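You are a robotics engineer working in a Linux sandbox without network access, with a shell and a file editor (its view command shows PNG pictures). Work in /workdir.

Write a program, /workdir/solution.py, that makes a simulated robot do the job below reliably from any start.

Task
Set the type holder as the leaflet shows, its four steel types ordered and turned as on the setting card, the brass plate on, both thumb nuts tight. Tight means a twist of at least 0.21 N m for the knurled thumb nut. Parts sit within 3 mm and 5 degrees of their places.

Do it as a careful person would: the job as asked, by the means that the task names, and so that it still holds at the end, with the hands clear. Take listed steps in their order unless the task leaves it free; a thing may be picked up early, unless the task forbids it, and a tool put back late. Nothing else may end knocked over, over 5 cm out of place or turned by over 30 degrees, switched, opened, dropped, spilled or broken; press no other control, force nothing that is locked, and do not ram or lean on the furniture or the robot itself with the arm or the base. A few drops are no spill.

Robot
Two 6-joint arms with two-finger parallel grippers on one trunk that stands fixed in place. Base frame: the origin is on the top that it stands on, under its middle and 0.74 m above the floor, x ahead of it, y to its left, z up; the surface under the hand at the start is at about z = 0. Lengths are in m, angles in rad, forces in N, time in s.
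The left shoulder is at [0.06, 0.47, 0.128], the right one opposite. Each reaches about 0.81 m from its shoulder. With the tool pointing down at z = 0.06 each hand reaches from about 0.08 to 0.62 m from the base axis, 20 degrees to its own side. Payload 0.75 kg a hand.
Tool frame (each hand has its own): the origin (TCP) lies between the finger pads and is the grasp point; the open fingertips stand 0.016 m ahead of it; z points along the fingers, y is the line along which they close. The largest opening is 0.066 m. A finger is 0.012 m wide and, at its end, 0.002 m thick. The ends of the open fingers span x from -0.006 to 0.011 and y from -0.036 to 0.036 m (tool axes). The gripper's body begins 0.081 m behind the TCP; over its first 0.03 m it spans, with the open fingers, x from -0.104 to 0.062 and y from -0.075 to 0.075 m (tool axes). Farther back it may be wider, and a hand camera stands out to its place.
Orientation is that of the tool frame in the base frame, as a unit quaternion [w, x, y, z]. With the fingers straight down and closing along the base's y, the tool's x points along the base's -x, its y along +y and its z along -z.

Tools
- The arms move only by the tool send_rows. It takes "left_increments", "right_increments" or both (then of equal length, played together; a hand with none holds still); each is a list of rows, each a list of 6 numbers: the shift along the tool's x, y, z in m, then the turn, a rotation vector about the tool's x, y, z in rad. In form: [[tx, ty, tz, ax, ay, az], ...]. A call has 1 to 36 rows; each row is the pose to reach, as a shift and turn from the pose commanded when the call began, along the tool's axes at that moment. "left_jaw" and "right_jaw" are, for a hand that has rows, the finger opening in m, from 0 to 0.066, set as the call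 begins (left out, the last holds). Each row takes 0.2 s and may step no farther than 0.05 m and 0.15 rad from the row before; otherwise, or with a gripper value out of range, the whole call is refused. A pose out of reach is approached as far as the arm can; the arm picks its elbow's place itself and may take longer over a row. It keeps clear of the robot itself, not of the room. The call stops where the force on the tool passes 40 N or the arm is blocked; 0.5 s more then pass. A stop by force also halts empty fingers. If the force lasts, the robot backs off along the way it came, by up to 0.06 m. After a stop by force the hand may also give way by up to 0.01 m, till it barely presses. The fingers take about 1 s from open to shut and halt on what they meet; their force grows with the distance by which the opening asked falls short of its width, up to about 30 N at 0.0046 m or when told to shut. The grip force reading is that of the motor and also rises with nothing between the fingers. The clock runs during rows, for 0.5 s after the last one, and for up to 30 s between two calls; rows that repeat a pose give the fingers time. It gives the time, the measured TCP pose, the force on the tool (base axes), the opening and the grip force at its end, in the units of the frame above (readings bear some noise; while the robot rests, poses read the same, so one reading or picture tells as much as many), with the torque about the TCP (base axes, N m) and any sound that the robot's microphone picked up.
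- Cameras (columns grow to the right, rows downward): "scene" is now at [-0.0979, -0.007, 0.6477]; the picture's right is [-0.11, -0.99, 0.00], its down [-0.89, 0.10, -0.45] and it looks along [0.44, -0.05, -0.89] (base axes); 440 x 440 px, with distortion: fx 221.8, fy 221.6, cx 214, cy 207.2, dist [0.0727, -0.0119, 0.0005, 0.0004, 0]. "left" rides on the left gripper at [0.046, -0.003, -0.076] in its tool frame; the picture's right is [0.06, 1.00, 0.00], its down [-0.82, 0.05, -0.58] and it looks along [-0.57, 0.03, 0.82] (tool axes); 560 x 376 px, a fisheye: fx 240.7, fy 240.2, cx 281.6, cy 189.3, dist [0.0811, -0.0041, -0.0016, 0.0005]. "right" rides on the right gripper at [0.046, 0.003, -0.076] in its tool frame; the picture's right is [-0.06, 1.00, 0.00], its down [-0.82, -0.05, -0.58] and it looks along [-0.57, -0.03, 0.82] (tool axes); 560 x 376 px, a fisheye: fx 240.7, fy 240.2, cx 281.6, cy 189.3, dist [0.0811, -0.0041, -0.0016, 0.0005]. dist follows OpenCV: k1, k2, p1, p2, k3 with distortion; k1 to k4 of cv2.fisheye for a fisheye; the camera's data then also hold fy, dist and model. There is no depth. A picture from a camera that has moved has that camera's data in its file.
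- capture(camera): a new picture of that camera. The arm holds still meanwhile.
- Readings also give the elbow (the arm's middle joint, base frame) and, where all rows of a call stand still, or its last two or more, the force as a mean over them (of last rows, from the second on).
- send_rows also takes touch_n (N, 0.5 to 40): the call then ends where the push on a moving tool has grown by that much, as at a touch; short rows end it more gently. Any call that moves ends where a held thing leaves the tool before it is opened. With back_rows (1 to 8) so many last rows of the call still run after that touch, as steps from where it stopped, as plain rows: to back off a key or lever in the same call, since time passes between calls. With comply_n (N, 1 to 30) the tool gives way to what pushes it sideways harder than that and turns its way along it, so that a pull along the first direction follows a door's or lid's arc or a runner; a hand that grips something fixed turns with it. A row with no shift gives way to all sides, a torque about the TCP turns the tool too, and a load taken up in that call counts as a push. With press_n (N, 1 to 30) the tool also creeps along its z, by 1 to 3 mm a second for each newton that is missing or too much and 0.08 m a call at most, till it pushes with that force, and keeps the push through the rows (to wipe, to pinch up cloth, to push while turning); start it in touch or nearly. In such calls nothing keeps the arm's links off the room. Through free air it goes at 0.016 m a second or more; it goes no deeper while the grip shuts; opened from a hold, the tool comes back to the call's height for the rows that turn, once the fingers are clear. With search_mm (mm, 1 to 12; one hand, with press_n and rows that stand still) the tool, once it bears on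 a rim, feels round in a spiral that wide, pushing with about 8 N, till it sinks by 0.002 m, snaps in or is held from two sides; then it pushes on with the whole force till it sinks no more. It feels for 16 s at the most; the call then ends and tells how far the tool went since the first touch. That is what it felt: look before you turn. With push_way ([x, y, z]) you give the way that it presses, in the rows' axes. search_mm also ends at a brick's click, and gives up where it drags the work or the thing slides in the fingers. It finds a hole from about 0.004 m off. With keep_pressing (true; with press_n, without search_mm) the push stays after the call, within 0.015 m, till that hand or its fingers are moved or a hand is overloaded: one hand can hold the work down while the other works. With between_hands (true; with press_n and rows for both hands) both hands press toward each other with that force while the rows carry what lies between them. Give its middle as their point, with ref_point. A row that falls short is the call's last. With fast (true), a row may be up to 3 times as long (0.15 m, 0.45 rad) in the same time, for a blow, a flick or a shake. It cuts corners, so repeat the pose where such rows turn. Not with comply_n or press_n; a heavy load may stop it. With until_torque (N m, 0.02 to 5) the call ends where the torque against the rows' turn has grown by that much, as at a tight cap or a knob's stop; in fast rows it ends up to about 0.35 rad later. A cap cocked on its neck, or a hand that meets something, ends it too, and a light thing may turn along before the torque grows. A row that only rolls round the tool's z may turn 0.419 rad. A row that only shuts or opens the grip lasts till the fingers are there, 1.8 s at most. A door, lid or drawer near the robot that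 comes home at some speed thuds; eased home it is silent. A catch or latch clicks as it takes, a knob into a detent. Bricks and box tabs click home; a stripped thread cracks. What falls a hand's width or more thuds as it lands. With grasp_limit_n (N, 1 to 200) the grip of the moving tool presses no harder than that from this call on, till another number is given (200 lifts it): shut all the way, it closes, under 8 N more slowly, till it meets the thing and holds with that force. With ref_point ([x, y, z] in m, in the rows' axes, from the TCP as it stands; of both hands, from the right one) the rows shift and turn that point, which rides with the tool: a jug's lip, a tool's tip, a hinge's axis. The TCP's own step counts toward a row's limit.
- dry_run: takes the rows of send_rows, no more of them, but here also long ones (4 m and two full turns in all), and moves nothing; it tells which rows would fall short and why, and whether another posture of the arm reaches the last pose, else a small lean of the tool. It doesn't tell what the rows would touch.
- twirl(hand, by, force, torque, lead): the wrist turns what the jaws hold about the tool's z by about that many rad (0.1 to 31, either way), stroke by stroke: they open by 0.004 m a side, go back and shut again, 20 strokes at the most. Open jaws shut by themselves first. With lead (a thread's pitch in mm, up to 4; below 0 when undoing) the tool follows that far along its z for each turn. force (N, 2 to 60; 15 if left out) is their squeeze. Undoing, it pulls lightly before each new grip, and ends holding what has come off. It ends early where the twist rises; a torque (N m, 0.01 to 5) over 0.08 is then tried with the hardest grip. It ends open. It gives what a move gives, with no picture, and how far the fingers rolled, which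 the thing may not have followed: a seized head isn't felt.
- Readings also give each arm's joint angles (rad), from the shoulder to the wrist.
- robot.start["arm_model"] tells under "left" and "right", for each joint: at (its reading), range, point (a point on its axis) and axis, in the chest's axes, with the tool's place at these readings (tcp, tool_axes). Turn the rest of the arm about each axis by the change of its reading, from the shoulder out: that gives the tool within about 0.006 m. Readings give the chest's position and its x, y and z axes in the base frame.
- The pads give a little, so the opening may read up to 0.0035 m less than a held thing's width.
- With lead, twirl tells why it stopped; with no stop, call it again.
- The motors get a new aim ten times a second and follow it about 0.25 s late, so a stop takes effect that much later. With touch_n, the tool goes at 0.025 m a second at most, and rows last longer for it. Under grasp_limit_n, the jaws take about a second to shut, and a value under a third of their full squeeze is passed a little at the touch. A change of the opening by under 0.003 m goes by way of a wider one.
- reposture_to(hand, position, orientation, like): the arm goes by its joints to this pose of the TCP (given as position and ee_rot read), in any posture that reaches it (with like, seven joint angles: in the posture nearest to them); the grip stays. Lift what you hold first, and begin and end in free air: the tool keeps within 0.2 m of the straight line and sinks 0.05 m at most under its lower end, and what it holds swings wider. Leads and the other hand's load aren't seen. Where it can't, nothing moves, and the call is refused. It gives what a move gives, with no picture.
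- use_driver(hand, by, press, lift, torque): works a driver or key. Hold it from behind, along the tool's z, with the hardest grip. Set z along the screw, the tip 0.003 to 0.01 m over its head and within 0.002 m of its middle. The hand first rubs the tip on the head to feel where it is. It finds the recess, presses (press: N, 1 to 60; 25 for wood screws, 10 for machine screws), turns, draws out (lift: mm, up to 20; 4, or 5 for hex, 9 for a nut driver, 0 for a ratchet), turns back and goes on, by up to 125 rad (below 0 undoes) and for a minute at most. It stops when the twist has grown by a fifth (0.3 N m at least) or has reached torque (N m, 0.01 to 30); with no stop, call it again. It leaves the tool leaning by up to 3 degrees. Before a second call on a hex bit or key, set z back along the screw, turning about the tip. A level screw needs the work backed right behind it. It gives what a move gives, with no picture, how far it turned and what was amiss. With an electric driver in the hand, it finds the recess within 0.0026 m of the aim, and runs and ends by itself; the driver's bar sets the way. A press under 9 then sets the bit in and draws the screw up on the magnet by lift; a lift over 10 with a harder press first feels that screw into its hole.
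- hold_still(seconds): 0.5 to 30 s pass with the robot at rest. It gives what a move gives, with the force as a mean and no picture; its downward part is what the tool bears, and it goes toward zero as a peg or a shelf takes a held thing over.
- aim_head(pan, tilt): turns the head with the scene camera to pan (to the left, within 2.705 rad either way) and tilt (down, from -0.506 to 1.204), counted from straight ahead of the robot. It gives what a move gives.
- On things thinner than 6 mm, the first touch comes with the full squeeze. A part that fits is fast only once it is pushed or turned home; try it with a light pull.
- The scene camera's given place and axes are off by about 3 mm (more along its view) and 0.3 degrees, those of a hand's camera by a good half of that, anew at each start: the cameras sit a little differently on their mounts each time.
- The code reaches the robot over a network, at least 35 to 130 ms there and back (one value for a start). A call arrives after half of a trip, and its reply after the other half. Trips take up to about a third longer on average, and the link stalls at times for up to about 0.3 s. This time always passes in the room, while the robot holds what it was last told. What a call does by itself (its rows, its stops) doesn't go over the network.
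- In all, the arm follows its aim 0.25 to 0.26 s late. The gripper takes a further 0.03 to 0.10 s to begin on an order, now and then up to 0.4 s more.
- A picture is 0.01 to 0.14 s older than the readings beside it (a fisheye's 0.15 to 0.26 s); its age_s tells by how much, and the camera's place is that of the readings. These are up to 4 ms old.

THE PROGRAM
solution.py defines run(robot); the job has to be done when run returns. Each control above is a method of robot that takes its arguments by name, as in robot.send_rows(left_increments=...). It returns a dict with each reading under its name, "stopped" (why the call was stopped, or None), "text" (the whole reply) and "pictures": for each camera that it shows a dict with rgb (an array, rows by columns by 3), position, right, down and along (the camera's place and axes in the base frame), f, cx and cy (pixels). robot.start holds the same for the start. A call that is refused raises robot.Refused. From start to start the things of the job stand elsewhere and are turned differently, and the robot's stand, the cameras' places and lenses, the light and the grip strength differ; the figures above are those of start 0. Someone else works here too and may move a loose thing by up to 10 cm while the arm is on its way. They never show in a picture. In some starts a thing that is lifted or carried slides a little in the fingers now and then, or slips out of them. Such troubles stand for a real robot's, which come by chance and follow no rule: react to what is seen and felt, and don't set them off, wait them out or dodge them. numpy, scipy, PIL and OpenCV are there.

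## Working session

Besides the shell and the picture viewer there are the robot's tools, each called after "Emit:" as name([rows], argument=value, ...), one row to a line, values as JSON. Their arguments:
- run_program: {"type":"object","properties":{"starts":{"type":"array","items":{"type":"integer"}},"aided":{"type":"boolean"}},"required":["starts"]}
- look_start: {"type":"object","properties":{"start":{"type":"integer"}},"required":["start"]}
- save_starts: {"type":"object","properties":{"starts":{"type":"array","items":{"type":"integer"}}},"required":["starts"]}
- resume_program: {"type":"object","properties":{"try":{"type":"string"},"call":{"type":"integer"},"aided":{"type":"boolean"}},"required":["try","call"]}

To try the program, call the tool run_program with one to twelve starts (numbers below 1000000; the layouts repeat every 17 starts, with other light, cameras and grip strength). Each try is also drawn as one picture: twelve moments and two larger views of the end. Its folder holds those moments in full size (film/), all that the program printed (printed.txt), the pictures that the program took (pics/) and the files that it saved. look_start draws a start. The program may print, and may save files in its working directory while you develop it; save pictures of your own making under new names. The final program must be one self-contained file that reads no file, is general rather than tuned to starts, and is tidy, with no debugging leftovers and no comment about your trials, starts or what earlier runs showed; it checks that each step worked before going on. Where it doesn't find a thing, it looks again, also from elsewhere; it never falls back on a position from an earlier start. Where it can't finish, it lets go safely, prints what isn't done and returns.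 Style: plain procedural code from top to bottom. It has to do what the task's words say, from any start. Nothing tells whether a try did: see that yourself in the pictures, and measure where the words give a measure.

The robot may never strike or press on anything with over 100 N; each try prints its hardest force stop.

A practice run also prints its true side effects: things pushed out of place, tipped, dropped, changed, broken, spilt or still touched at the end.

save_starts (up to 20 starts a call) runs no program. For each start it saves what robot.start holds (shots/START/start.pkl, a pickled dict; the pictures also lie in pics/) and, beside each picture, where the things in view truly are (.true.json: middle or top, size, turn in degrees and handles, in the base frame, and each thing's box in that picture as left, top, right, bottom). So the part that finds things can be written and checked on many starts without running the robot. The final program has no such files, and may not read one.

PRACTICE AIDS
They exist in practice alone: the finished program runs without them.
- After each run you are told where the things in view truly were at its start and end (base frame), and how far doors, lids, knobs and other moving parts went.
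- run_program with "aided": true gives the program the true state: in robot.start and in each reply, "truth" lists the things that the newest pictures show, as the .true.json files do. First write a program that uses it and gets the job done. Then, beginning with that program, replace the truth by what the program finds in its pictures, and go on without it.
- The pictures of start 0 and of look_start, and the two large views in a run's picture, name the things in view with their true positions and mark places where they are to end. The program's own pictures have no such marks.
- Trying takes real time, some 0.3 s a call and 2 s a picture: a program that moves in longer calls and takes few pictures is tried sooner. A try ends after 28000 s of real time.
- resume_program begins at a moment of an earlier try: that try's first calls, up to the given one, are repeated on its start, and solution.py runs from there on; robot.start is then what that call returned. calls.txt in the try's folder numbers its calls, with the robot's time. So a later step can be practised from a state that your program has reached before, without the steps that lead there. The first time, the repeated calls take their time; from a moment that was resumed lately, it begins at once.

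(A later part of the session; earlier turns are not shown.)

View /workdir/v/a.png

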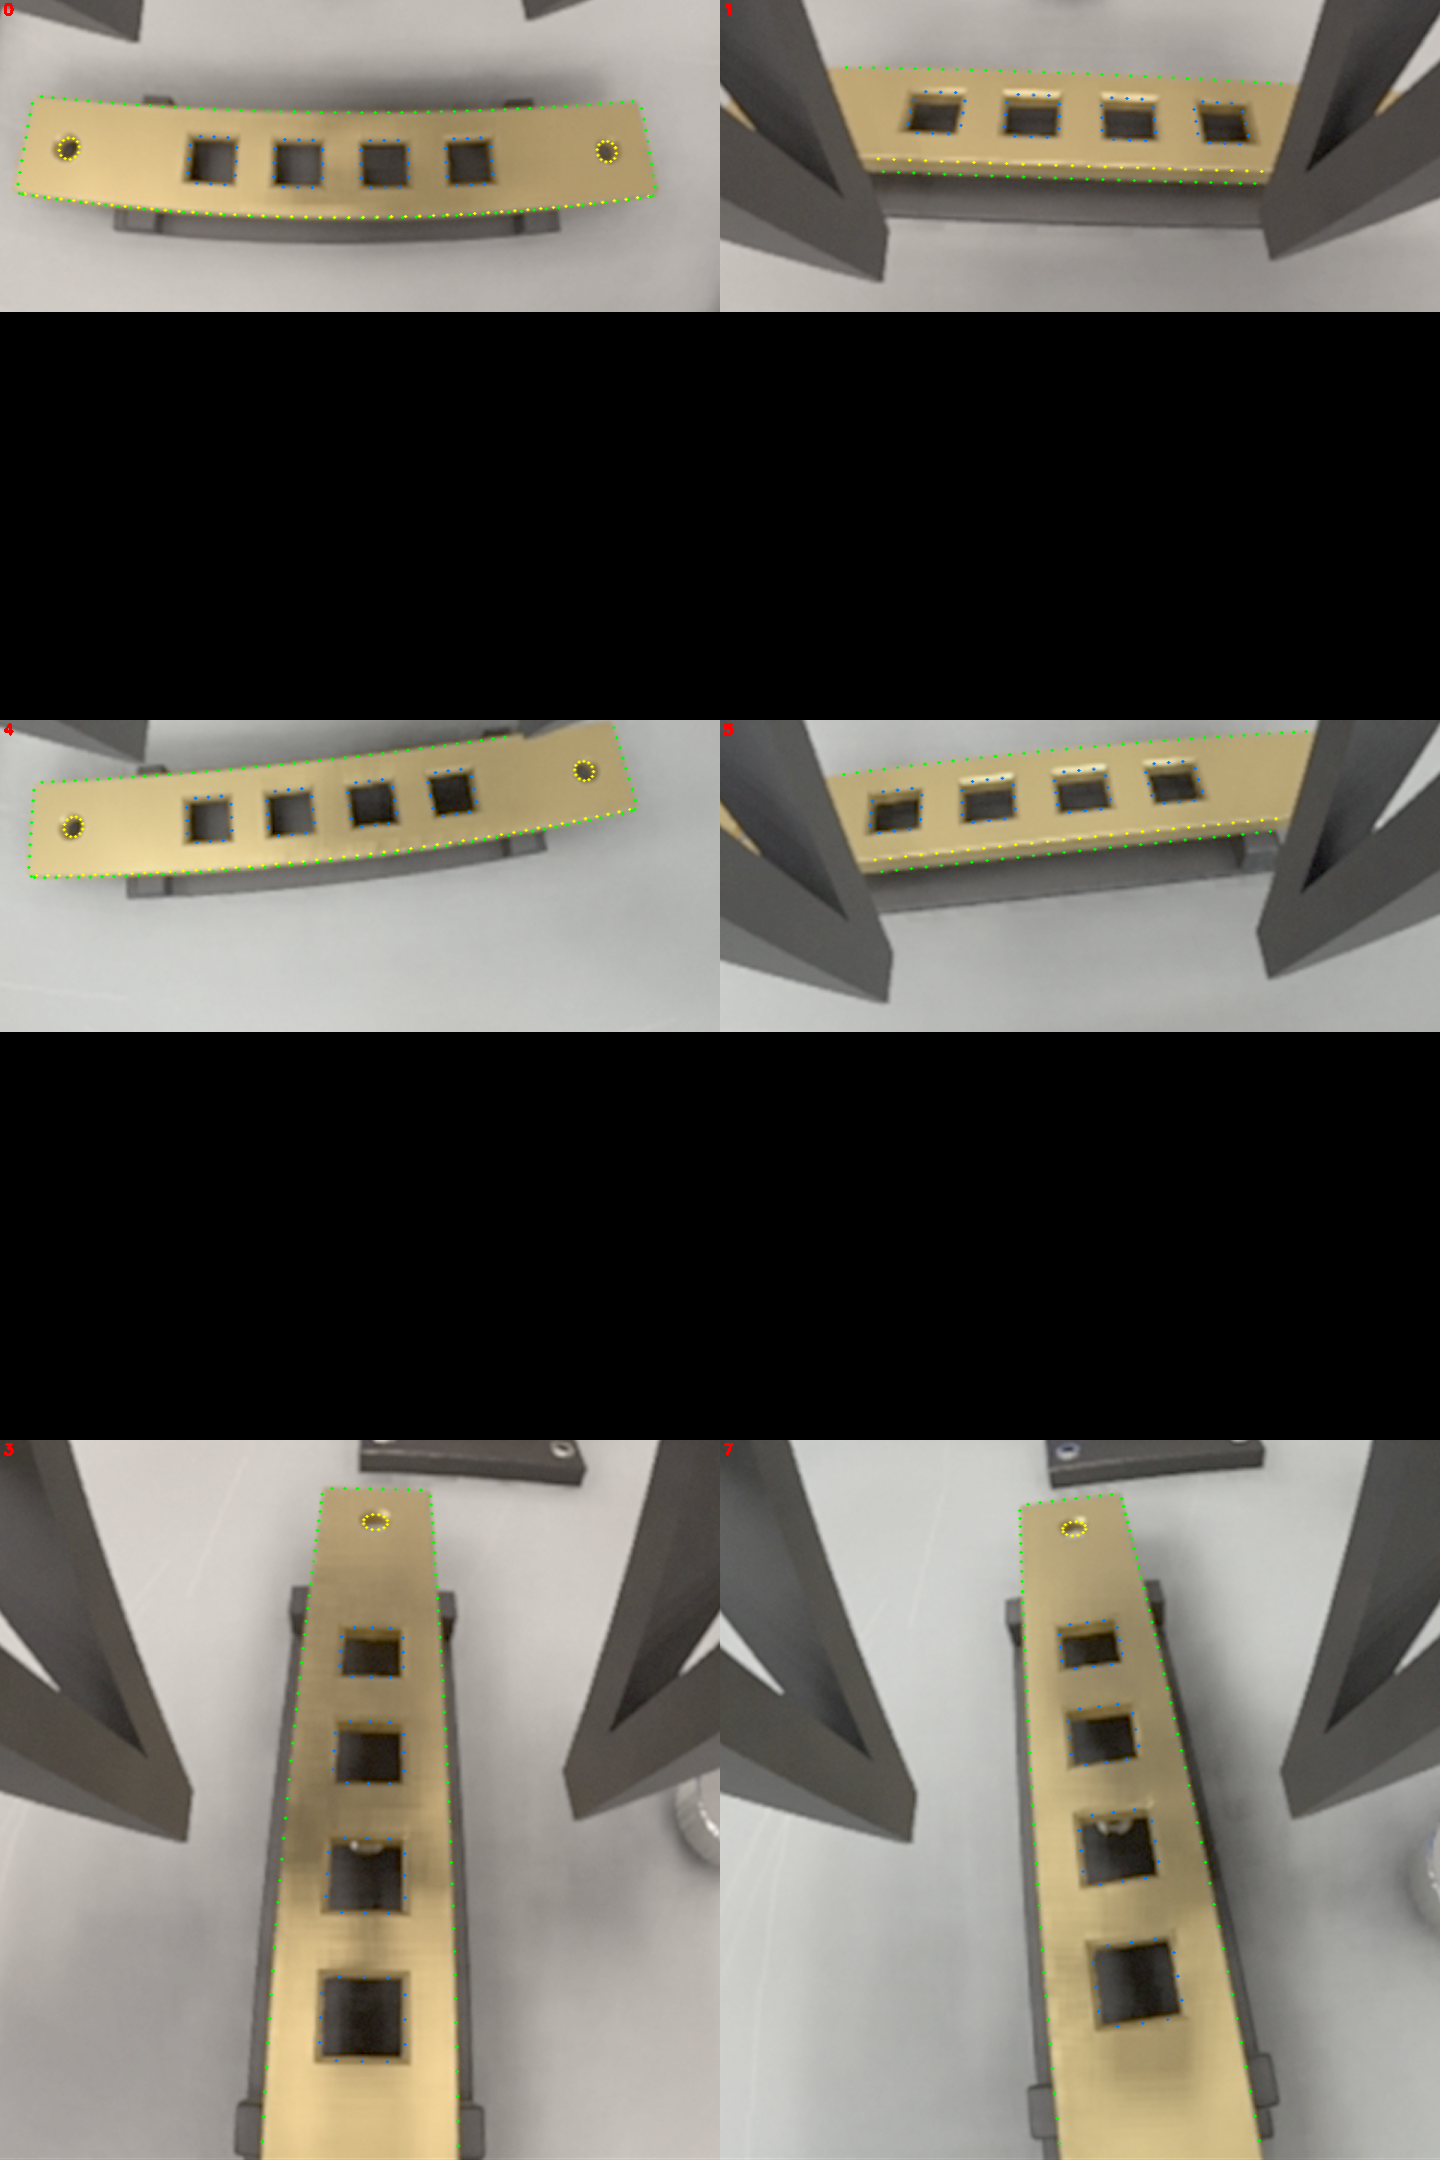

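```bash
cd /workdir && ls -la . src dev runs | head -100 && cat src/00_head.py && cat dev/arm0.py
```

```text
.:
total 48
drwxr-xr-x  9 agent agent 4096 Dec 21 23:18 .
drwxr-xr-x 22 root  root  4096 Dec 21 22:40 ..
drwxr-xr-x  2 agent agent 4096 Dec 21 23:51 dev
drwxr-xr-x  2 agent agent 4096 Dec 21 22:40 pics
drwxr-xr-x 11 agent agent 4096 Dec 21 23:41 runs
drwxr-xr-x 19 agent agent 4096 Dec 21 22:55 shots
-rw-r--r--  1 agent agent 8376 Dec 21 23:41 solution.py
drwxr-xr-x  2 agent agent 4096 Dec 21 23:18 src
drwxr-xr-x  3 agent agent 4096 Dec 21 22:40 start0
drwxr-xr-x  2 agent agent 4096 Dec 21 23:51 v

dev:
total 124
drwxr-xr-x 2 agent agent  4096 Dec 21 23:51 .
drwxr-xr-x 9 agent agent  4096 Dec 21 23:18 ..
-rw-r--r-- 1 agent agent  1890 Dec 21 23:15 an1.py
-rw-r--r-- 1 agent agent  5115 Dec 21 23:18 arm0.py
-rw-r--r-- 1 agent agent  1168 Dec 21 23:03 base.py
-rw-r--r-- 1 agent agent  1507 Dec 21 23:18 cam0.py
-rw-r--r-- 1 agent agent   708 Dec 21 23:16 crop.py
-rw-r--r-- 1 agent agent 10740 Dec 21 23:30 edge0.py
-rw-r--r-- 1 agent agent  2850 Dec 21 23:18 ex1.py
-rw-r--r-- 1 agent agent  1264 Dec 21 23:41 ex2.py
-rw-r--r-- 1 agent agent  2881 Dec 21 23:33 fing.py
-rw-r--r-- 1 agent agent  3164 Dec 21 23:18 g0.py
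-rw-r--r-- 1 agent agent   583 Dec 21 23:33 h1.py
-rw-r--r-- 1 agent agent  1016 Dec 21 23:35 h2.py
-rw-r--r-- 1 agent agent   790 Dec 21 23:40 k1.py
-rw-r--r-- 1 agent agent  1297 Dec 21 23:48 k2.py
-rw-r--r-- 1 agent agent   698 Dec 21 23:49 k3.py
-rw-r--r-- 1 agent agent  3356 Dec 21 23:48 lib0.py
-rw-r--r-- 1 agent agent   637 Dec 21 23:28 logs.py
-rw-r--r-- 1 agent agent  1453 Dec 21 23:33 mod0.py
-rw-r--r-- 1 agent agent   727 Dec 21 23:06 mont.py
-rw-r--r-- 1 agent agent  1484 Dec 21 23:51 p1.py
-rw-r--r-- 1 agent agent  2142 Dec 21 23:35 param.py
-rw-r--r-- 1 agent agent  1164 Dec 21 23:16 plot.py
-rw-r--r-- 1 agent agent   340 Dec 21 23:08 rec.py
-rw-r--r-- 1 agent agent   311 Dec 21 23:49 t1.py
-rw-r--r-- 1 agent agent  2538 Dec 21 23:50 t2.py
-rw-r--r-- 1 agent agent  1385 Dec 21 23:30 tools.py

runs:
total 44
drwxr-xr-x 11 agent agent 4096 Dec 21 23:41 .
drwxr-xr-x  9 agent agent 4096 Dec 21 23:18 ..
drwxr-xr-x  3 agent agent 4096 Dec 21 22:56 002_start1
drwxr-xr-x  4 agent agent 4096 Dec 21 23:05 003_start0
drwxr-xr-x  4 agent agent 4096 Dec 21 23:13 004_start0
drwxr-xr-x  4 agent agent 4096 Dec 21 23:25 005_start0
drwxr-xr-x  4 agent agent 4096 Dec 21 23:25 005_start4
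drwxr-xr-x  4 agent agent 4096 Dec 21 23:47 006_start0
drwxr-xr-x  4 agent agent 4096 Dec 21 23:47 006_start10
drwxr-xr-x  4 agent agent 4096 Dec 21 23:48 006_start2
drwxr-xr-x  4 agent agent 4096 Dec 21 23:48 006_start3

src:
total 12
drwxr-xr-x 2 agent agent 4096 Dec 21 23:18 .
drwxr-xr-x 9 agent agent 4096 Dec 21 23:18 ..
-rw-r--r-- 1 agent agent 1657 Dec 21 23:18 00_head.py
"""Sets the type holder: four steel types, the brass plate and two thumb nuts."""
import cv2
import numpy as np
from scipy.spatial.transform import Rotation

HANDS = ("left", "right")
DOWN = np.diag([-1.0, 1.0, -1.0])
UP = np.array([0.0, 0.0, 1.0])
state = {}


class Trouble(Exception):
    """A step did not work; the message says which."""


# ---------------------------------------------------------------- poses

def turn(vector):
    return Rotation.from_rotvec(np.array(vector, float)).as_matrix()


def turn_of(matrix):
    return Rotation.from_matrix(matrix).as_rotvec()


def frame(position=(0, 0, 0), axes=None):
    pose = np.eye(4)
    pose[:3, 3] = position
    if axes is not None:
        pose[:3, :3] = axes
    return pose


def upright(x, y, z, yaw):
    return frame((x, y, z), turn((0, 0, yaw)))


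def inverse(pose):
    return frame(-pose[:3, :3].T @ pose[:3, 3], pose[:3, :3].T)


def apply(pose, points):
    return np.asarray(points, float) @ pose[:3, :3].T + pose[:3, 3]


def shifted(pose, shift):
    return frame(pose[:3, 3] + shift, pose[:3, :3])


def nudged(pose, step):
    """The pose after a shift and turn along its own axes."""
    return pose @ frame(step[:3], turn(step[3:]))


def step_between(start, end):
    relative = inverse(start) @ end
    return np.r_[relative[:3, 3], turn_of(relative[:3, :3])]


def yaw_of(pose):
    return np.arctan2(pose[1, 0] - pose[0, 1], pose[0, 0] + pose[1, 1])


def wrap(angle):
    return (angle + np.pi) % (2 * np.pi) - np.pi


def unit(vectors):
    vectors = np.asarray(vectors, float)
    return vectors / np.maximum(np.linalg.norm(vectors, axis=-1, keepdims=True), 1e-12)


# ---------------------------------------------------------------- arms

JOINTS = [0, 1, 3, 4, 5, 6]
DEAD_BAND = np.array([0.005, 0.014, 0.009, 0.005, 0.003, 0.008])


def set_up(robot):
    state.update(robot=robot, reply=robot.start, arm={}, lead={})
    chest = np.array(robot.start["chest position"])
    for hand in HANDS:
        model = robot.start["arm_model"][hand]
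        axes = Rotation.from_matrix(np.array(model["tool_axes"]).T).as_matrix()
        state["arm"][hand] = dict(
            at=np.array(model["at"])[JOINTS], range=np.array(model["range"])[JOINTS],
            point=np.array(model["point"])[JOINTS] + chest, axis=unit(np.array(model["axis"])[JOINTS]),
            tool=frame(np.array(model["tcp"]) + chest, axes))
        state["lead"][hand] = np.zeros(6)


def forward(hand, angles):
    """Tool pose and Jacobian at these joint angles."""
    arm = state["arm"][hand]
    turns = turn(arm["axis"] * (angles - arm["at"])[:, None])
    pose, axes, points = np.eye(4), [], []
    for axis, point, matrix in zip(arm["axis"], arm["point"], turns):
        axes.append(pose[:3, :3] @ axis)
        points.append(apply(pose, point))
        pose = pose @ frame(point - matrix @ point, matrix)
    pose = pose @ arm["tool"]
    return pose, np.c_[np.cross(axes, pose[:3, 3] - points), axes].T


def solve(hand, goal, angles=None):
    """Joint angles that give the pose, or None where there are none."""
    arm = state["arm"][hand]
    fresh = angles is None
    if fresh:
        wrist = goal[:3, 3] - 0.2 * goal[:3, 2] - arm["point"][0]
        waist = np.arctan2(wrist[1], wrist[0]) * np.sign(arm["axis"][0][2])
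        angles = np.array([waist, 0.2, 1.4, 0.0, 1.5, 0.0])
        roll = turn_of(forward(hand, angles)[0][:3, :3].T @ goal[:3, :3])[2]
        angles[5] = roll * np.sign(arm["axis"][5] @ arm["tool"][:3, 2])
    for _ in range(40):
        pose, jacobian = forward(hand, angles)
        error = np.r_[goal[:3, 3] - pose[:3, 3], turn_of(goal[:3, :3] @ pose[:3, :3].T)]
        if np.abs(error).max() < 1e-5:
            return wrap(angles) if fresh else angles
        step = np.linalg.solve(jacobian.T @ jacobian + 1e-6 * np.eye(6), jacobian.T @ error)
        angles = angles + step * min(1.0, 0.4 / np.abs(step).max())
    return None


def read_pose(hand):
    w, x, y, z = state["reply"][hand + "_ee_rot"]
    return frame(state["reply"][hand + "_position"], Rotation.from_quat([x, y, z, w]).as_matrix())


def read_angles(hand):
    angles = np.array(state["reply"][hand + "_joint angles"])[JOINTS]
    refined = solve(hand, read_pose(hand), angles)
    return angles if refined is None else refined


def path_to(hand, start, end):
    """Poses on a straight line between two postures, with the wrist's roll kept within its range."""
    first, last = forward(hand, start)[0], forward(hand, end)[0]
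    shoulder = state["arm"][hand]["point"][0]
    fractions = np.linspace(0, 1, 41)
    poses = []
    for s in fractions:
        pose = forward(hand, start + s * (end - start))[0]
        position = first[:3, 3] + s * (last[:3, 3] - first[:3, 3])
        a, b = position - shoulder, pose[:3, 3] - shoulder
        swing = wrap(np.arctan2(a[1], a[0]) - np.arctan2(b[1], b[0]))
        poses.append(frame(position, turn((0, 0, swing)) @ pose[:3, :3]))
    return poses


def move(hand, goal, speed=0.04, jaw=None, gain=1.0, **options):
    """Moves the tool to a pose as the motors read it. Each joint's command leads by its dead band."""
    now = read_angles(hand)
    end = solve(hand, goal)
    if end is None:
        raise Trouble("a pose is out of the %s arm's reach" % hand)
    lead = state["lead"][hand]
    wanted = lead + (gain * np.sign(end - now) * DEAD_BAND - lead) * np.clip(np.abs(end - now) / 0.0015, 0, 1)
    command = forward(hand, now + lead)[0]
    poses = path_to(hand, now + wanted, end + wanted)
    steps = np.array([step_between(a, b) for a, b in zip(poses, poses[1:])])
    cost = np.maximum(np.linalg.norm(steps[:, :3], axis=1) / speed, np.linalg.norm(steps[:, 3:], axis=1) / 0.12)
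    count = int(np.ceil(cost.sum() + 1e-6))
    marks = np.interp(np.arange(1, count + 1) / count, np.r_[0, np.cumsum(cost + 1e-9)] / (cost + 1e-9).sum(), np.arange(41))
    poses = [poses[0]] * (count > 1) + [nudged(poses[min(int(m), 39)], steps[min(int(m), 39)] * (m - min(int(m), 39))) for m in marks]
    if count == 1 and np.linalg.norm(step_between(command, poses[0])[:3]) > 0.045:
        poses.insert(0, forward(hand, now + wanted)[0])
    if jaw is not None:
        options[hand + "_jaw"] = jaw
    for i in range(0, len(poses), 24):
        options[hand + "_increments"] = [step_between(command, pose).tolist() for pose in poses[i:i + 24]]
        state["reply"] = state["robot"].send_rows(**options)
        command = poses[i:i + 24][-1]
        if state["reply"]["stopped"]:
            break
    after = read_angles(hand)
    sure = np.abs(after - now) > 0.03
    lead = np.clip(end + wanted - after, -1.2 * DEAD_BAND, 1.2 * DEAD_BAND)
    state["lead"][hand] = np.where(sure, np.sign(after - now) * DEAD_BAND, lead)
    return state["reply"]
```

```bash
cd /workdir && cat dev/cam0.py dev/edge0.py dev/mod0.py dev/lib0.py
```

```text
def camera_of(picture):
    return frame(picture["position"], Rotation.from_matrix(np.c_[picture["right"], picture["down"], picture["along"]]).as_matrix())


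def project(picture, points):
    """Pixels of points that are given in the camera's axes."""
    x, y, z = np.moveaxis(points, -1, 0)
    k = picture["dist"]
    if picture["model"] == "fisheye":
        radius = np.hypot(x, y) + 1e-12
        angle = np.minimum(np.arctan2(radius, z), 1.6)
        a = angle * angle
        scale = angle * (1 + a * (k[0] + a * (k[1] + a * (k[2] + a * k[3])))) / radius
        u, v = x * scale, y * scale
    else:
        x, y = x / np.maximum(z, 1e-3), y / np.maximum(z, 1e-3)
        a = x * x + y * y
        b = np.minimum(a, 2.5)
        scale = 1 + b * (k[0] + b * (k[1] + b * k[4]))
        u = x * scale + 2 * k[2] * x * y + k[3] * (a + 2 * x * x)
        v = y * scale + k[2] * (a + 2 * y * y) + 2 * k[3] * x * y
    return np.stack([picture["f"] * u + picture["cx"], picture["fy"] * v + picture["cy"]], -1)


def rays(picture, pixels):
    """Unit directions, in the camera's axes, of these pixels."""
    matrix = np.array([[picture["f"], 0, picture["cx"]], [0, picture["fy"], picture["cy"]], [0, 0, 1]])
    pixels = np.asarray(pixels, float).reshape(-1, 1, 2)
    undistort = cv2.fisheye.undistortPoints if picture["model"] == "fisheye" else cv2.undistortPoints
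    flat = undistort(pixels, matrix, np.array(picture["dist"], float)).reshape(-1, 2)
    return unit(np.c_[flat, np.ones(len(flat))])


GREY, BRASS, RED = 0, 1, 2


def lines(corners, closed=True, side=0, channel=GREY, weight=1.0, spacing=0.003, margin=0.0008):
    """Edge points along a polyline: place, direction, polarity, channel and weight in each row."""
    corners = np.array(corners, float)
    rows = []
    for a, b in zip(corners, np.roll(corners, -1, 0) if closed else corners[1:]):
        length = np.linalg.norm(b - a)
        count = max(2, int(round(length / spacing)))
        edge = min(margin, 0.2 * length) / length
        s = edge + (1 - 2 * edge) * (np.arange(count) + 0.5) / count
        rows.append(np.c_[a + s[:, None] * (b - a), np.tile(np.r_[(b - a) / length, side, channel, weight], (count, 1))])
    return np.vstack(rows)


def rectangle(x0, x1, y0, y1, z):
    return [(x0, y0, z), (x1, y0, z), (x1, y1, z), (x0, y1, z)]


def ring(x, y, z, radius, count, side=0, channel=GREY, weight=1.0):
    a = 2 * np.pi * (np.arange(count) + 0.5) / count
    one = np.ones(count)
    return np.c_[x + radius * np.cos(a), y + radius * np.sin(a), z * one, -np.sin(a), np.cos(a), 0 * a,
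                 side * one, channel * one, weight * one]


def box_edges(box, eye, outline=0, inner=1.0, **options):
    """The edges of a box that face the eye; those of its outline get a polarity."""
    low, high = np.array(box[0::2]), np.array(box[1::2])
    rows = []
    for k in range(3):
        i, j = (k + 1) % 3, (k + 2) % 3
        for si, sj in ((0, 0), (0, 1), (1, 0), (1, 1)):
            a = low.copy()
            a[i], a[j] = (low, high)[si][i], (low, high)[sj][j]
            b = a.copy()
            b[k] = high[k]
            faces = int((eye[i] > a[i]) == si) + int((eye[j] > a[j]) == sj)
            if faces == 1:
                if np.cross(b - a, (low + high) / 2 - a) @ (eye - a) < 0:
                    a, b = b, a
                rows.append(lines([a, b], False, side=outline, **options))
            elif faces == 2 and inner:
                rows.append(lines([a, b], False, **dict(options, channel=GREY, weight=inner * options.get("weight", 1.0))))
    return np.vstack(rows)


def cylinder_sides(x, y, z0, z1, radius, eye, **options):
    away = eye[:2] - (x, y)
    distance = np.linalg.norm(away)
    if distance < 1.5 * radius:
        return np.zeros((0, 9))
    rows = []
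    for sign in (-1, 1):
        a = np.arctan2(away[1], away[0]) + sign * np.arccos(radius / distance)
        ends = [(x + radius * np.cos(a), y + radius * np.sin(a), z) for z in (z0, z1)]
        rows.append(lines(ends[::sign], False, **options))
    return np.vstack(rows)


def hidden(points, eye, boxes):
    """Which points lie behind one of the boxes, as seen from the eye."""
    if not len(boxes):
        return np.zeros(len(points), bool)
    boxes = np.array(boxes, float)
    way = eye - points
    way = np.where(np.abs(way) < 1e-9, 1e-9, way)[:, None]
    a = (boxes[:, 0::2] + 1e-5 - points[:, None]) / way
    b = (boxes[:, 1::2] - 1e-5 - points[:, None]) / way
    enter, leave = np.minimum(a, b).max(2), np.maximum(a, b).min(2)
    return ((leave > np.maximum(enter, 0.002)) & (enter < 1)).any(1)


def view_of(picture, camera, mask=None):
    """A picture made ready for edge work: slopes of its brightness, yellowness and redness."""
    rgb = picture["rgb"].astype(np.float32)
    grey = rgb.mean(2)
    if mask is None:
        mask = np.ones(grey.shape, bool)
    rgb *= np.median(grey[mask]) / np.median(rgb[mask], axis=0)
    red, green, blue = cv2.split(rgb)
    layers = np.dstack([grey, (red + 2 * green) / 3 - blue, red - (green + blue) / 2])
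    layers = cv2.GaussianBlur(layers, (0, 0), 0.6)
    level = cv2.GaussianBlur(grey, (0, 0), 2.5)[..., None] + 0.25 * np.median(grey[mask])
    slope = [cv2.Scharr(layers, cv2.CV_32F, 1 - k, k) / 32 for k in (0, 1)]
    return dict(picture, camera=camera, mask=mask, grey=grey, layers=layers, slope=slope, level=level[..., 0])


def sample(image, pixels):
    pixels = np.asarray(pixels, np.float32)
    flat = pixels.reshape(len(pixels), -1, 2)
    values = cv2.remap(image, flat, None, cv2.INTER_LINEAR, borderMode=cv2.BORDER_REPLICATE)
    return values.reshape(pixels.shape[:-1] + image.shape[2:])


def unmasked(view, pixels):
    height, width = view["mask"].shape
    u, v = np.round(pixels[..., 0]).astype(int), np.round(pixels[..., 1]).astype(int)
    inside = (u >= 2) & (u < width - 2) & (v >= 2) & (v < height - 2)
    return inside & view["mask"][np.clip(v, 0, height - 1), np.clip(u, 0, width - 1)]


def outline_in(view, model, pose, masked=True):
    """The model's visible edge points, with their pixels and the pixels' normals."""
    local = inverse(view["camera"]) @ pose
    eye = inverse(local)[:3, 3]
    edges, boxes = model(eye)
    edges = edges[~hidden(edges[:, :3], eye, boxes)]
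    pixels = project(view, apply(local, edges[:, :3]))
    along = project(view, apply(local, edges[:, :3] + 1e-4 * edges[:, 3:6])) - pixels
    normals = unit(along)[:, ::-1] * (1, -1)
    keep = unmasked(view, pixels) if masked else np.ones(len(edges), bool)
    return edges[keep], pixels[keep], normals[keep]


def strength(contrast):
    contrast = np.maximum(contrast, 0)
    return contrast ** 2 / (contrast ** 2 + 0.025 ** 2)


def match(view, edges, pixels, normals, reach):
    """For each edge point the offset along its normal to the likeliest edge, and that edge's strength."""
    offsets = np.arange(-reach - 0.5, reach + 0.51, 0.5)
    spots = pixels[:, None] + offsets[:, None] * normals[:, None]
    tangents = normals[:, None, ::-1] * (1, -1)
    rows = np.arange(len(edges))
    channel = edges[:, 7].astype(int)
    slope = sum(sample(view["slope"][k], spots + t * tangents)[rows, :, channel] * normals[:, k:k + 1]
                for k in (0, 1) for t in (-1, 0, 1)) / 3
    slope = np.where(edges[:, 6:7] == 0, np.abs(slope), slope * edges[:, 6:7])
    power = strength(slope / sample(view["level"], spots)) * unmasked(view, spots)
    peak = (slope[:, 1:-1] >= slope[:, :-2]) & (slope[:, 1:-1] > slope[:, 2:])
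    merit = peak * power[:, 1:-1] * np.maximum(slope[:, 1:-1], 0) ** 0.3 * np.exp(-(offsets[1:-1] / (0.7 * reach)) ** 2)
    best = merit.argmax(1) + 1
    a, b, c = slope[rows, best - 1], slope[rows, best], slope[rows, best + 1]
    fine = np.clip(0.25 * (a - c) / np.minimum(a - 2 * b + c, -1e-6), -0.25, 0.25)
    return offsets[best] + fine, power[rows, best] * (merit.max(1) > 0)


def fit(views, model, pose, prior, reaches=(6, 4, 3, 2, 2)):
    """Moves the model until its edges lie on the pictures' edges. Gives the pose and the share that was found."""
    score = 0.0
    for reach in reaches:
        found = []
        for view in views:
            edges, pixels, normals = outline_in(view, model, pose)
            if len(edges):
                offsets, power = match(view, edges, pixels, normals, reach)
                found.append((view, edges, (pixels * normals).sum(1) + offsets, normals, power))
        if not found:
            return pose, 0.0

        def misses(at):
            return np.concatenate([(project(view, apply(inverse(view["camera"]) @ at, edges[:, :3])) * normals).sum(1) - goal
                                   for view, edges, goal, normals, _ in found])

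        worth = np.concatenate([f[1][:, 8] for f in found])
        power = np.concatenate([f[4] for f in found])
        miss, pull = misses(pose), prior(pose)
        trials = [nudged(pose, 1e-5 * np.eye(6)[k]) for k in range(6)]
        slope = np.array([misses(at) - miss for at in trials]).T / 1e-5
        pull_slope = np.array([prior(at) - pull for at in trials]).T / 1e-5
        step = np.zeros(6)
        for scale in (0.6, 0.4, 0.3, 0.25):
            weight = worth * power / (1 + ((miss + slope @ step) / (scale * reach)) ** 2) ** 2
            step = -np.linalg.solve((slope.T * weight) @ slope + pull_slope.T @ pull_slope,
                                    (slope.T * weight) @ miss + pull_slope.T @ pull)
        pose = nudged(pose, step)
        score = (worth * power * np.exp(-(miss + slope @ step) ** 2)).sum() / worth.sum()
    return pose, score


def edge_maps(view, blur):
    """Edge strength for each channel and each of 16 directions, signed and unsigned."""
    if ("maps", blur) not in view:
        maps = np.zeros((4, 16) + view["mask"].shape, np.float32)
        kernel = np.ones((3, 3), np.uint8)
        for k in range(8):
            slope = (view["slope"][0] * np.cos(k * np.pi / 8) + view["slope"][1] * np.sin(k * np.pi / 8)) / view["level"][..., None]
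            size = np.hypot(*view["slope"]) / view["level"][..., None] + 1e-6
            power = (strength(size / 1.5) * (slope / size) ** 6 * view["mask"][..., None]).astype(np.float32)
            for index, part in ((k, power * (slope > 0)), (k + 8, power * (slope < 0))):
                part = cv2.GaussianBlur(cv2.dilate(part, kernel) if blur > 1 else part, (0, 0), blur)
                maps[:3, index] = np.moveaxis(part, 2, 0)
            maps[3, k] = maps[3, k + 8] = np.maximum(maps[0, k], maps[0, k + 8])
        view["maps", blur] = maps
    return view["maps", blur]


def search(view, model, poses, reach, count=3, blur=1.2, stride=2):
    """Slides the model's outline over the picture, for each pose. Gives the best poses, swung about the camera."""
    maps = edge_maps(view, blur)
    height, width = view["mask"].shape
    grid = np.arange(-reach, reach + 1, stride)
    du, dv = [g.ravel() for g in np.meshgrid(grid, grid)]
    results = []
    for pose in poses:
        edges, pixels, normals = outline_in(view, model, pose, masked=False)
        thin = max(1, len(edges) // 220)
        edges, pixels, normals = edges[::thin], pixels[::thin], normals[::thin]
        normals = normals * np.where(edges[:, 6:7] < 0, -1, 1)
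        direction = np.round(np.arctan2(normals[:, 1], normals[:, 0]) * 8 / np.pi).astype(int) % 16
        layer = np.where(edges[:, 6] == 0, 3, edges[:, 7]).astype(int)
        u = np.clip(np.round(pixels[:, :1]).astype(int) + du, 0, width - 1)
        v = np.clip(np.round(pixels[:, 1:]).astype(int) + dv, 0, height - 1)
        seen = view["mask"][v, u] & (u > 0) & (v > 0) & (u < width - 1) & (v < height - 1)
        total = edges[:, 8] @ seen
        scores = edges[:, 8] @ (maps[layer[:, None], direction[:, None], v, u] * seen) / (total + 0.15 * edges[:, 8].sum())
        best = scores.argmax()
        anchor = pixels[seen[:, best]].mean(0) if seen[:, best].any() else np.array([width, height]) / 2
        a, b = rays(view, [anchor, anchor + (du[best], dv[best])])
        swing = view["camera"] @ frame(axes=turn(np.cross(a, b))) @ inverse(view["camera"])
        results.append((scores[best], swing @ pose))
    results.sort(key=lambda result: -result[0])
    return results[:count]


FINGER = np.array([(0.0184, 0.0252, -0.0358), (0.0085, 0.0, 0.0168), (-0.0017, 0.0, 0.0167), (-0.0275, 0.0072, -0.054)])
KNUCKLE = np.array([(-0.034, 0.008, -0.07), (0.0, 0.03, -0.08), (0.0211, 0.0239, -0.0714), (0.0259, 0.024, -0.0612),
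                    (0.0296, 0.0237, -0.0562), (0.031, 0.0187, -0.0531), (0.030, 0.012, -0.051), (0.019, 0.021, -0.0275)])


def finger_model(opening):
    rows = []
    for side in (1, -1):
        corners = (FINGER + (0, opening / 2, 0)) * (1, side, 1)
        corners[0] += 0.35 * (corners[1] - corners[0])
        corners[3] += 0.2 * (corners[2] - corners[3])
        rows.append(lines(corners[::side], False, side=-1, spacing=0.002, margin=0.002))
    edges = np.vstack(rows)
    return lambda eye: (edges, [])


def clear_of_fingers(picture, mount, opening):
    """Mask of the pixels that show neither a finger nor the lens's dark rim."""
    height, width = picture["rgb"].shape[:2]
    mask = np.zeros((height, width), np.uint8)
    cv2.circle(mask, (int(picture["cx"]), int(picture["cy"])), int(1.13 * picture["f"]), 1, -1)
    for side in (1, -1):
        corners = (np.vstack([FINGER[1:], KNUCKLE]) + (0, opening / 2, 0)) * (1, side, 1)
        border = project(picture, apply(inverse(mount), lines(corners, margin=0, spacing=0.001)[:, :3]))
        border = np.round(border).astype(np.int32)
        cv2.fillPoly(mask, [border], 0)
        cv2.polylines(mask, [border], True, 0, 6)
    return mask > 0
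import sys; sys.path.insert(0,'/workdir/dev')
for f in ('src/00_head.py','dev/cam0.py','dev/edge0.py','dev/mod0.py','dev/tools.py'): exec(open('/workdir/'+f).read())
MOUNT={'right':frame([0.0463,0.003,-0.0756],turn([-0.4682,-0.4985,1.5748])),'left':frame([0.0463,-0.003,-0.0756],turn([-0.490,-0.4618,1.460]))}
def mount_of(pic,w,h):
    v=view_of(pic,MOUNT[h]); pr=lambda T:np.r_[T[:3,3]/0.003,turn_of(T[:3,:3])/0.0001]
    T,sc=fit([v],finger_model(w),np.eye(4),pr,(10,8,5,3,2)); return inverse(T)@MOUNT[h]
def hand_views(run):
    L=load(run); P=pics(L); st=L[0][2]; m={h:mount_of(st['pictures'][h],st[h+'_grip_width'],h) for h in HANDS}
    out=[]
    for p in P:
        h=p['cam']
        if h=='scene': continue
        tool=camera_of(p['pic'])@inverse(MOUNT[h])
        v=view_of(p['pic'],tool@m[h],clear_of_fingers(p['pic'],m[h],p['reply'][h+'_grip_width'])); v.update(tag=p['tag'],i=p['i'],hand=h,tool=tool,reply=p['reply'],run=run); out.append(v)
    return out
H0=dict(bx=.041,by=.125,bz=.008,kx=.024,ky=.1,kz=.04,px=.018,py0=.07,py1=.1,pz=.048,sy=.085,sr=.003,sz=.068,pitch=.026,pw=.0105,scx=.032,scy=.116,scr=.005,scr2=.002,scz=.009,
        rx0=-.038,rx1=-.025,ry0=.06,ry1=.092,rz0=.012,rz1=.036,ly0=-.05,ly1=.025,lz0=.017,lz1=.033)
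def holder_m(d):
    g=type('o',(),d)
    base=(-g.bx,g.bx,-g.by,g.by,0,g.bz); block=(-g.kx,g.kx,-g.ky,g.ky,g.bz,g.kz)
    pads=[(-g.px,g.px,g.py0,g.py1,g.kz,g.pz),(-g.px,g.px,-g.py1,-g.py0,g.kz,g.pz)]
    def m(eye):
        rows=[box_edges(base,eye,-1,0,spacing=.0051),box_edges(block,eye,0,1,spacing=.0051,weight=.5)]+[box_edges(p,eye,weight=.4,spacing=.0051) for p in pads]
        for k in (-1.5,-.5,.5,1.5): rows.append(lines(rectangle(-g.pw,g.pw,k*g.pitch-g.pw,k*g.pitch+g.pw,g.kz),weight=.5,spacing=.0051))
        for s in (-1,1):
            rows.append(cylinder_sides(0,s*g.sy,g.pz,g.sz,g.sr,eye,weight=.4,spacing=.0051)); rows.append(ring(0,s*g.sy,g.sz,g.sr,8,weight=.3))
            for t in (-1,1): rows+=[ring(t*g.scx,s*g.scy,g.scz,g.scr,8,1),ring(t*g.scx,s*g.scy,g.scz,g.scr2,6,-1)]
        rows.append(lines(rectangle(g.rx0,g.rx1,g.ry0,g.ry1,g.bz+1e-4),side=1,channel=RED,spacing=.0041))
        x=-g.kx-1e-4
        rows.append(lines([(x,g.ry1,g.rz0),(x,g.ry0,g.rz0),(x,g.ry0,g.rz1),(x,g.ry1,g.rz1)],side=1,channel=RED,spacing=.0041))
        rows.append(lines([(x,g.ly1,g.lz0),(x,g.ly0,g.lz0),(x,g.ly0,g.lz1),(x,g.ly1,g.lz1)],side=1,spacing=.0051))
        return np.vstack(rows),[base,block]+pads
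    return m
def near(pose,pos,rot):
    return lambda T:step_between(pose,T)/np.r_[np.ones(3)*pos,np.ones(3)*rot]
H1=dict(bx=.0419,by=.125,bz=.010,kx=.0223,ky=.1002,kz=.04,px=.016,py0=.0717,py1=.0997,pz=.05,sy=.086,sr=.0026,sz=.0695,pitch=.026,pw=.0097,scx=.0332,scy=.1166,scr=.0045,scr2=.0017,scz=.0119,
        rx0=-.0385,rx1=-.0245,ry0=.0602,ry1=.096,rz0=.0139,rz1=.0373,ly0=-.063,ly1=.023,lz0=.0165,lz1=.0329)
def iter_views(run,L=None,sel=None):
    L=L or load(run); P=pics(L); st=L[0][2]; m={h:mount_of(st['pictures'][h],st[h+'_grip_width'],h) for h in HANDS}
    for p in P:
        h=p['cam']
        if h=='scene' or (sel and not sel(p)): continue
        tool=camera_of(p['pic'])@inverse(MOUNT[h])
        v=view_of(p['pic'],tool@m[h],clear_of_fingers(p['pic'],m[h],p['reply'][h+'_grip_width'])); v.update(tag=p['tag'],i=p['i'],hand=h,tool=tool,reply=p['reply'],run=run); yield v
```

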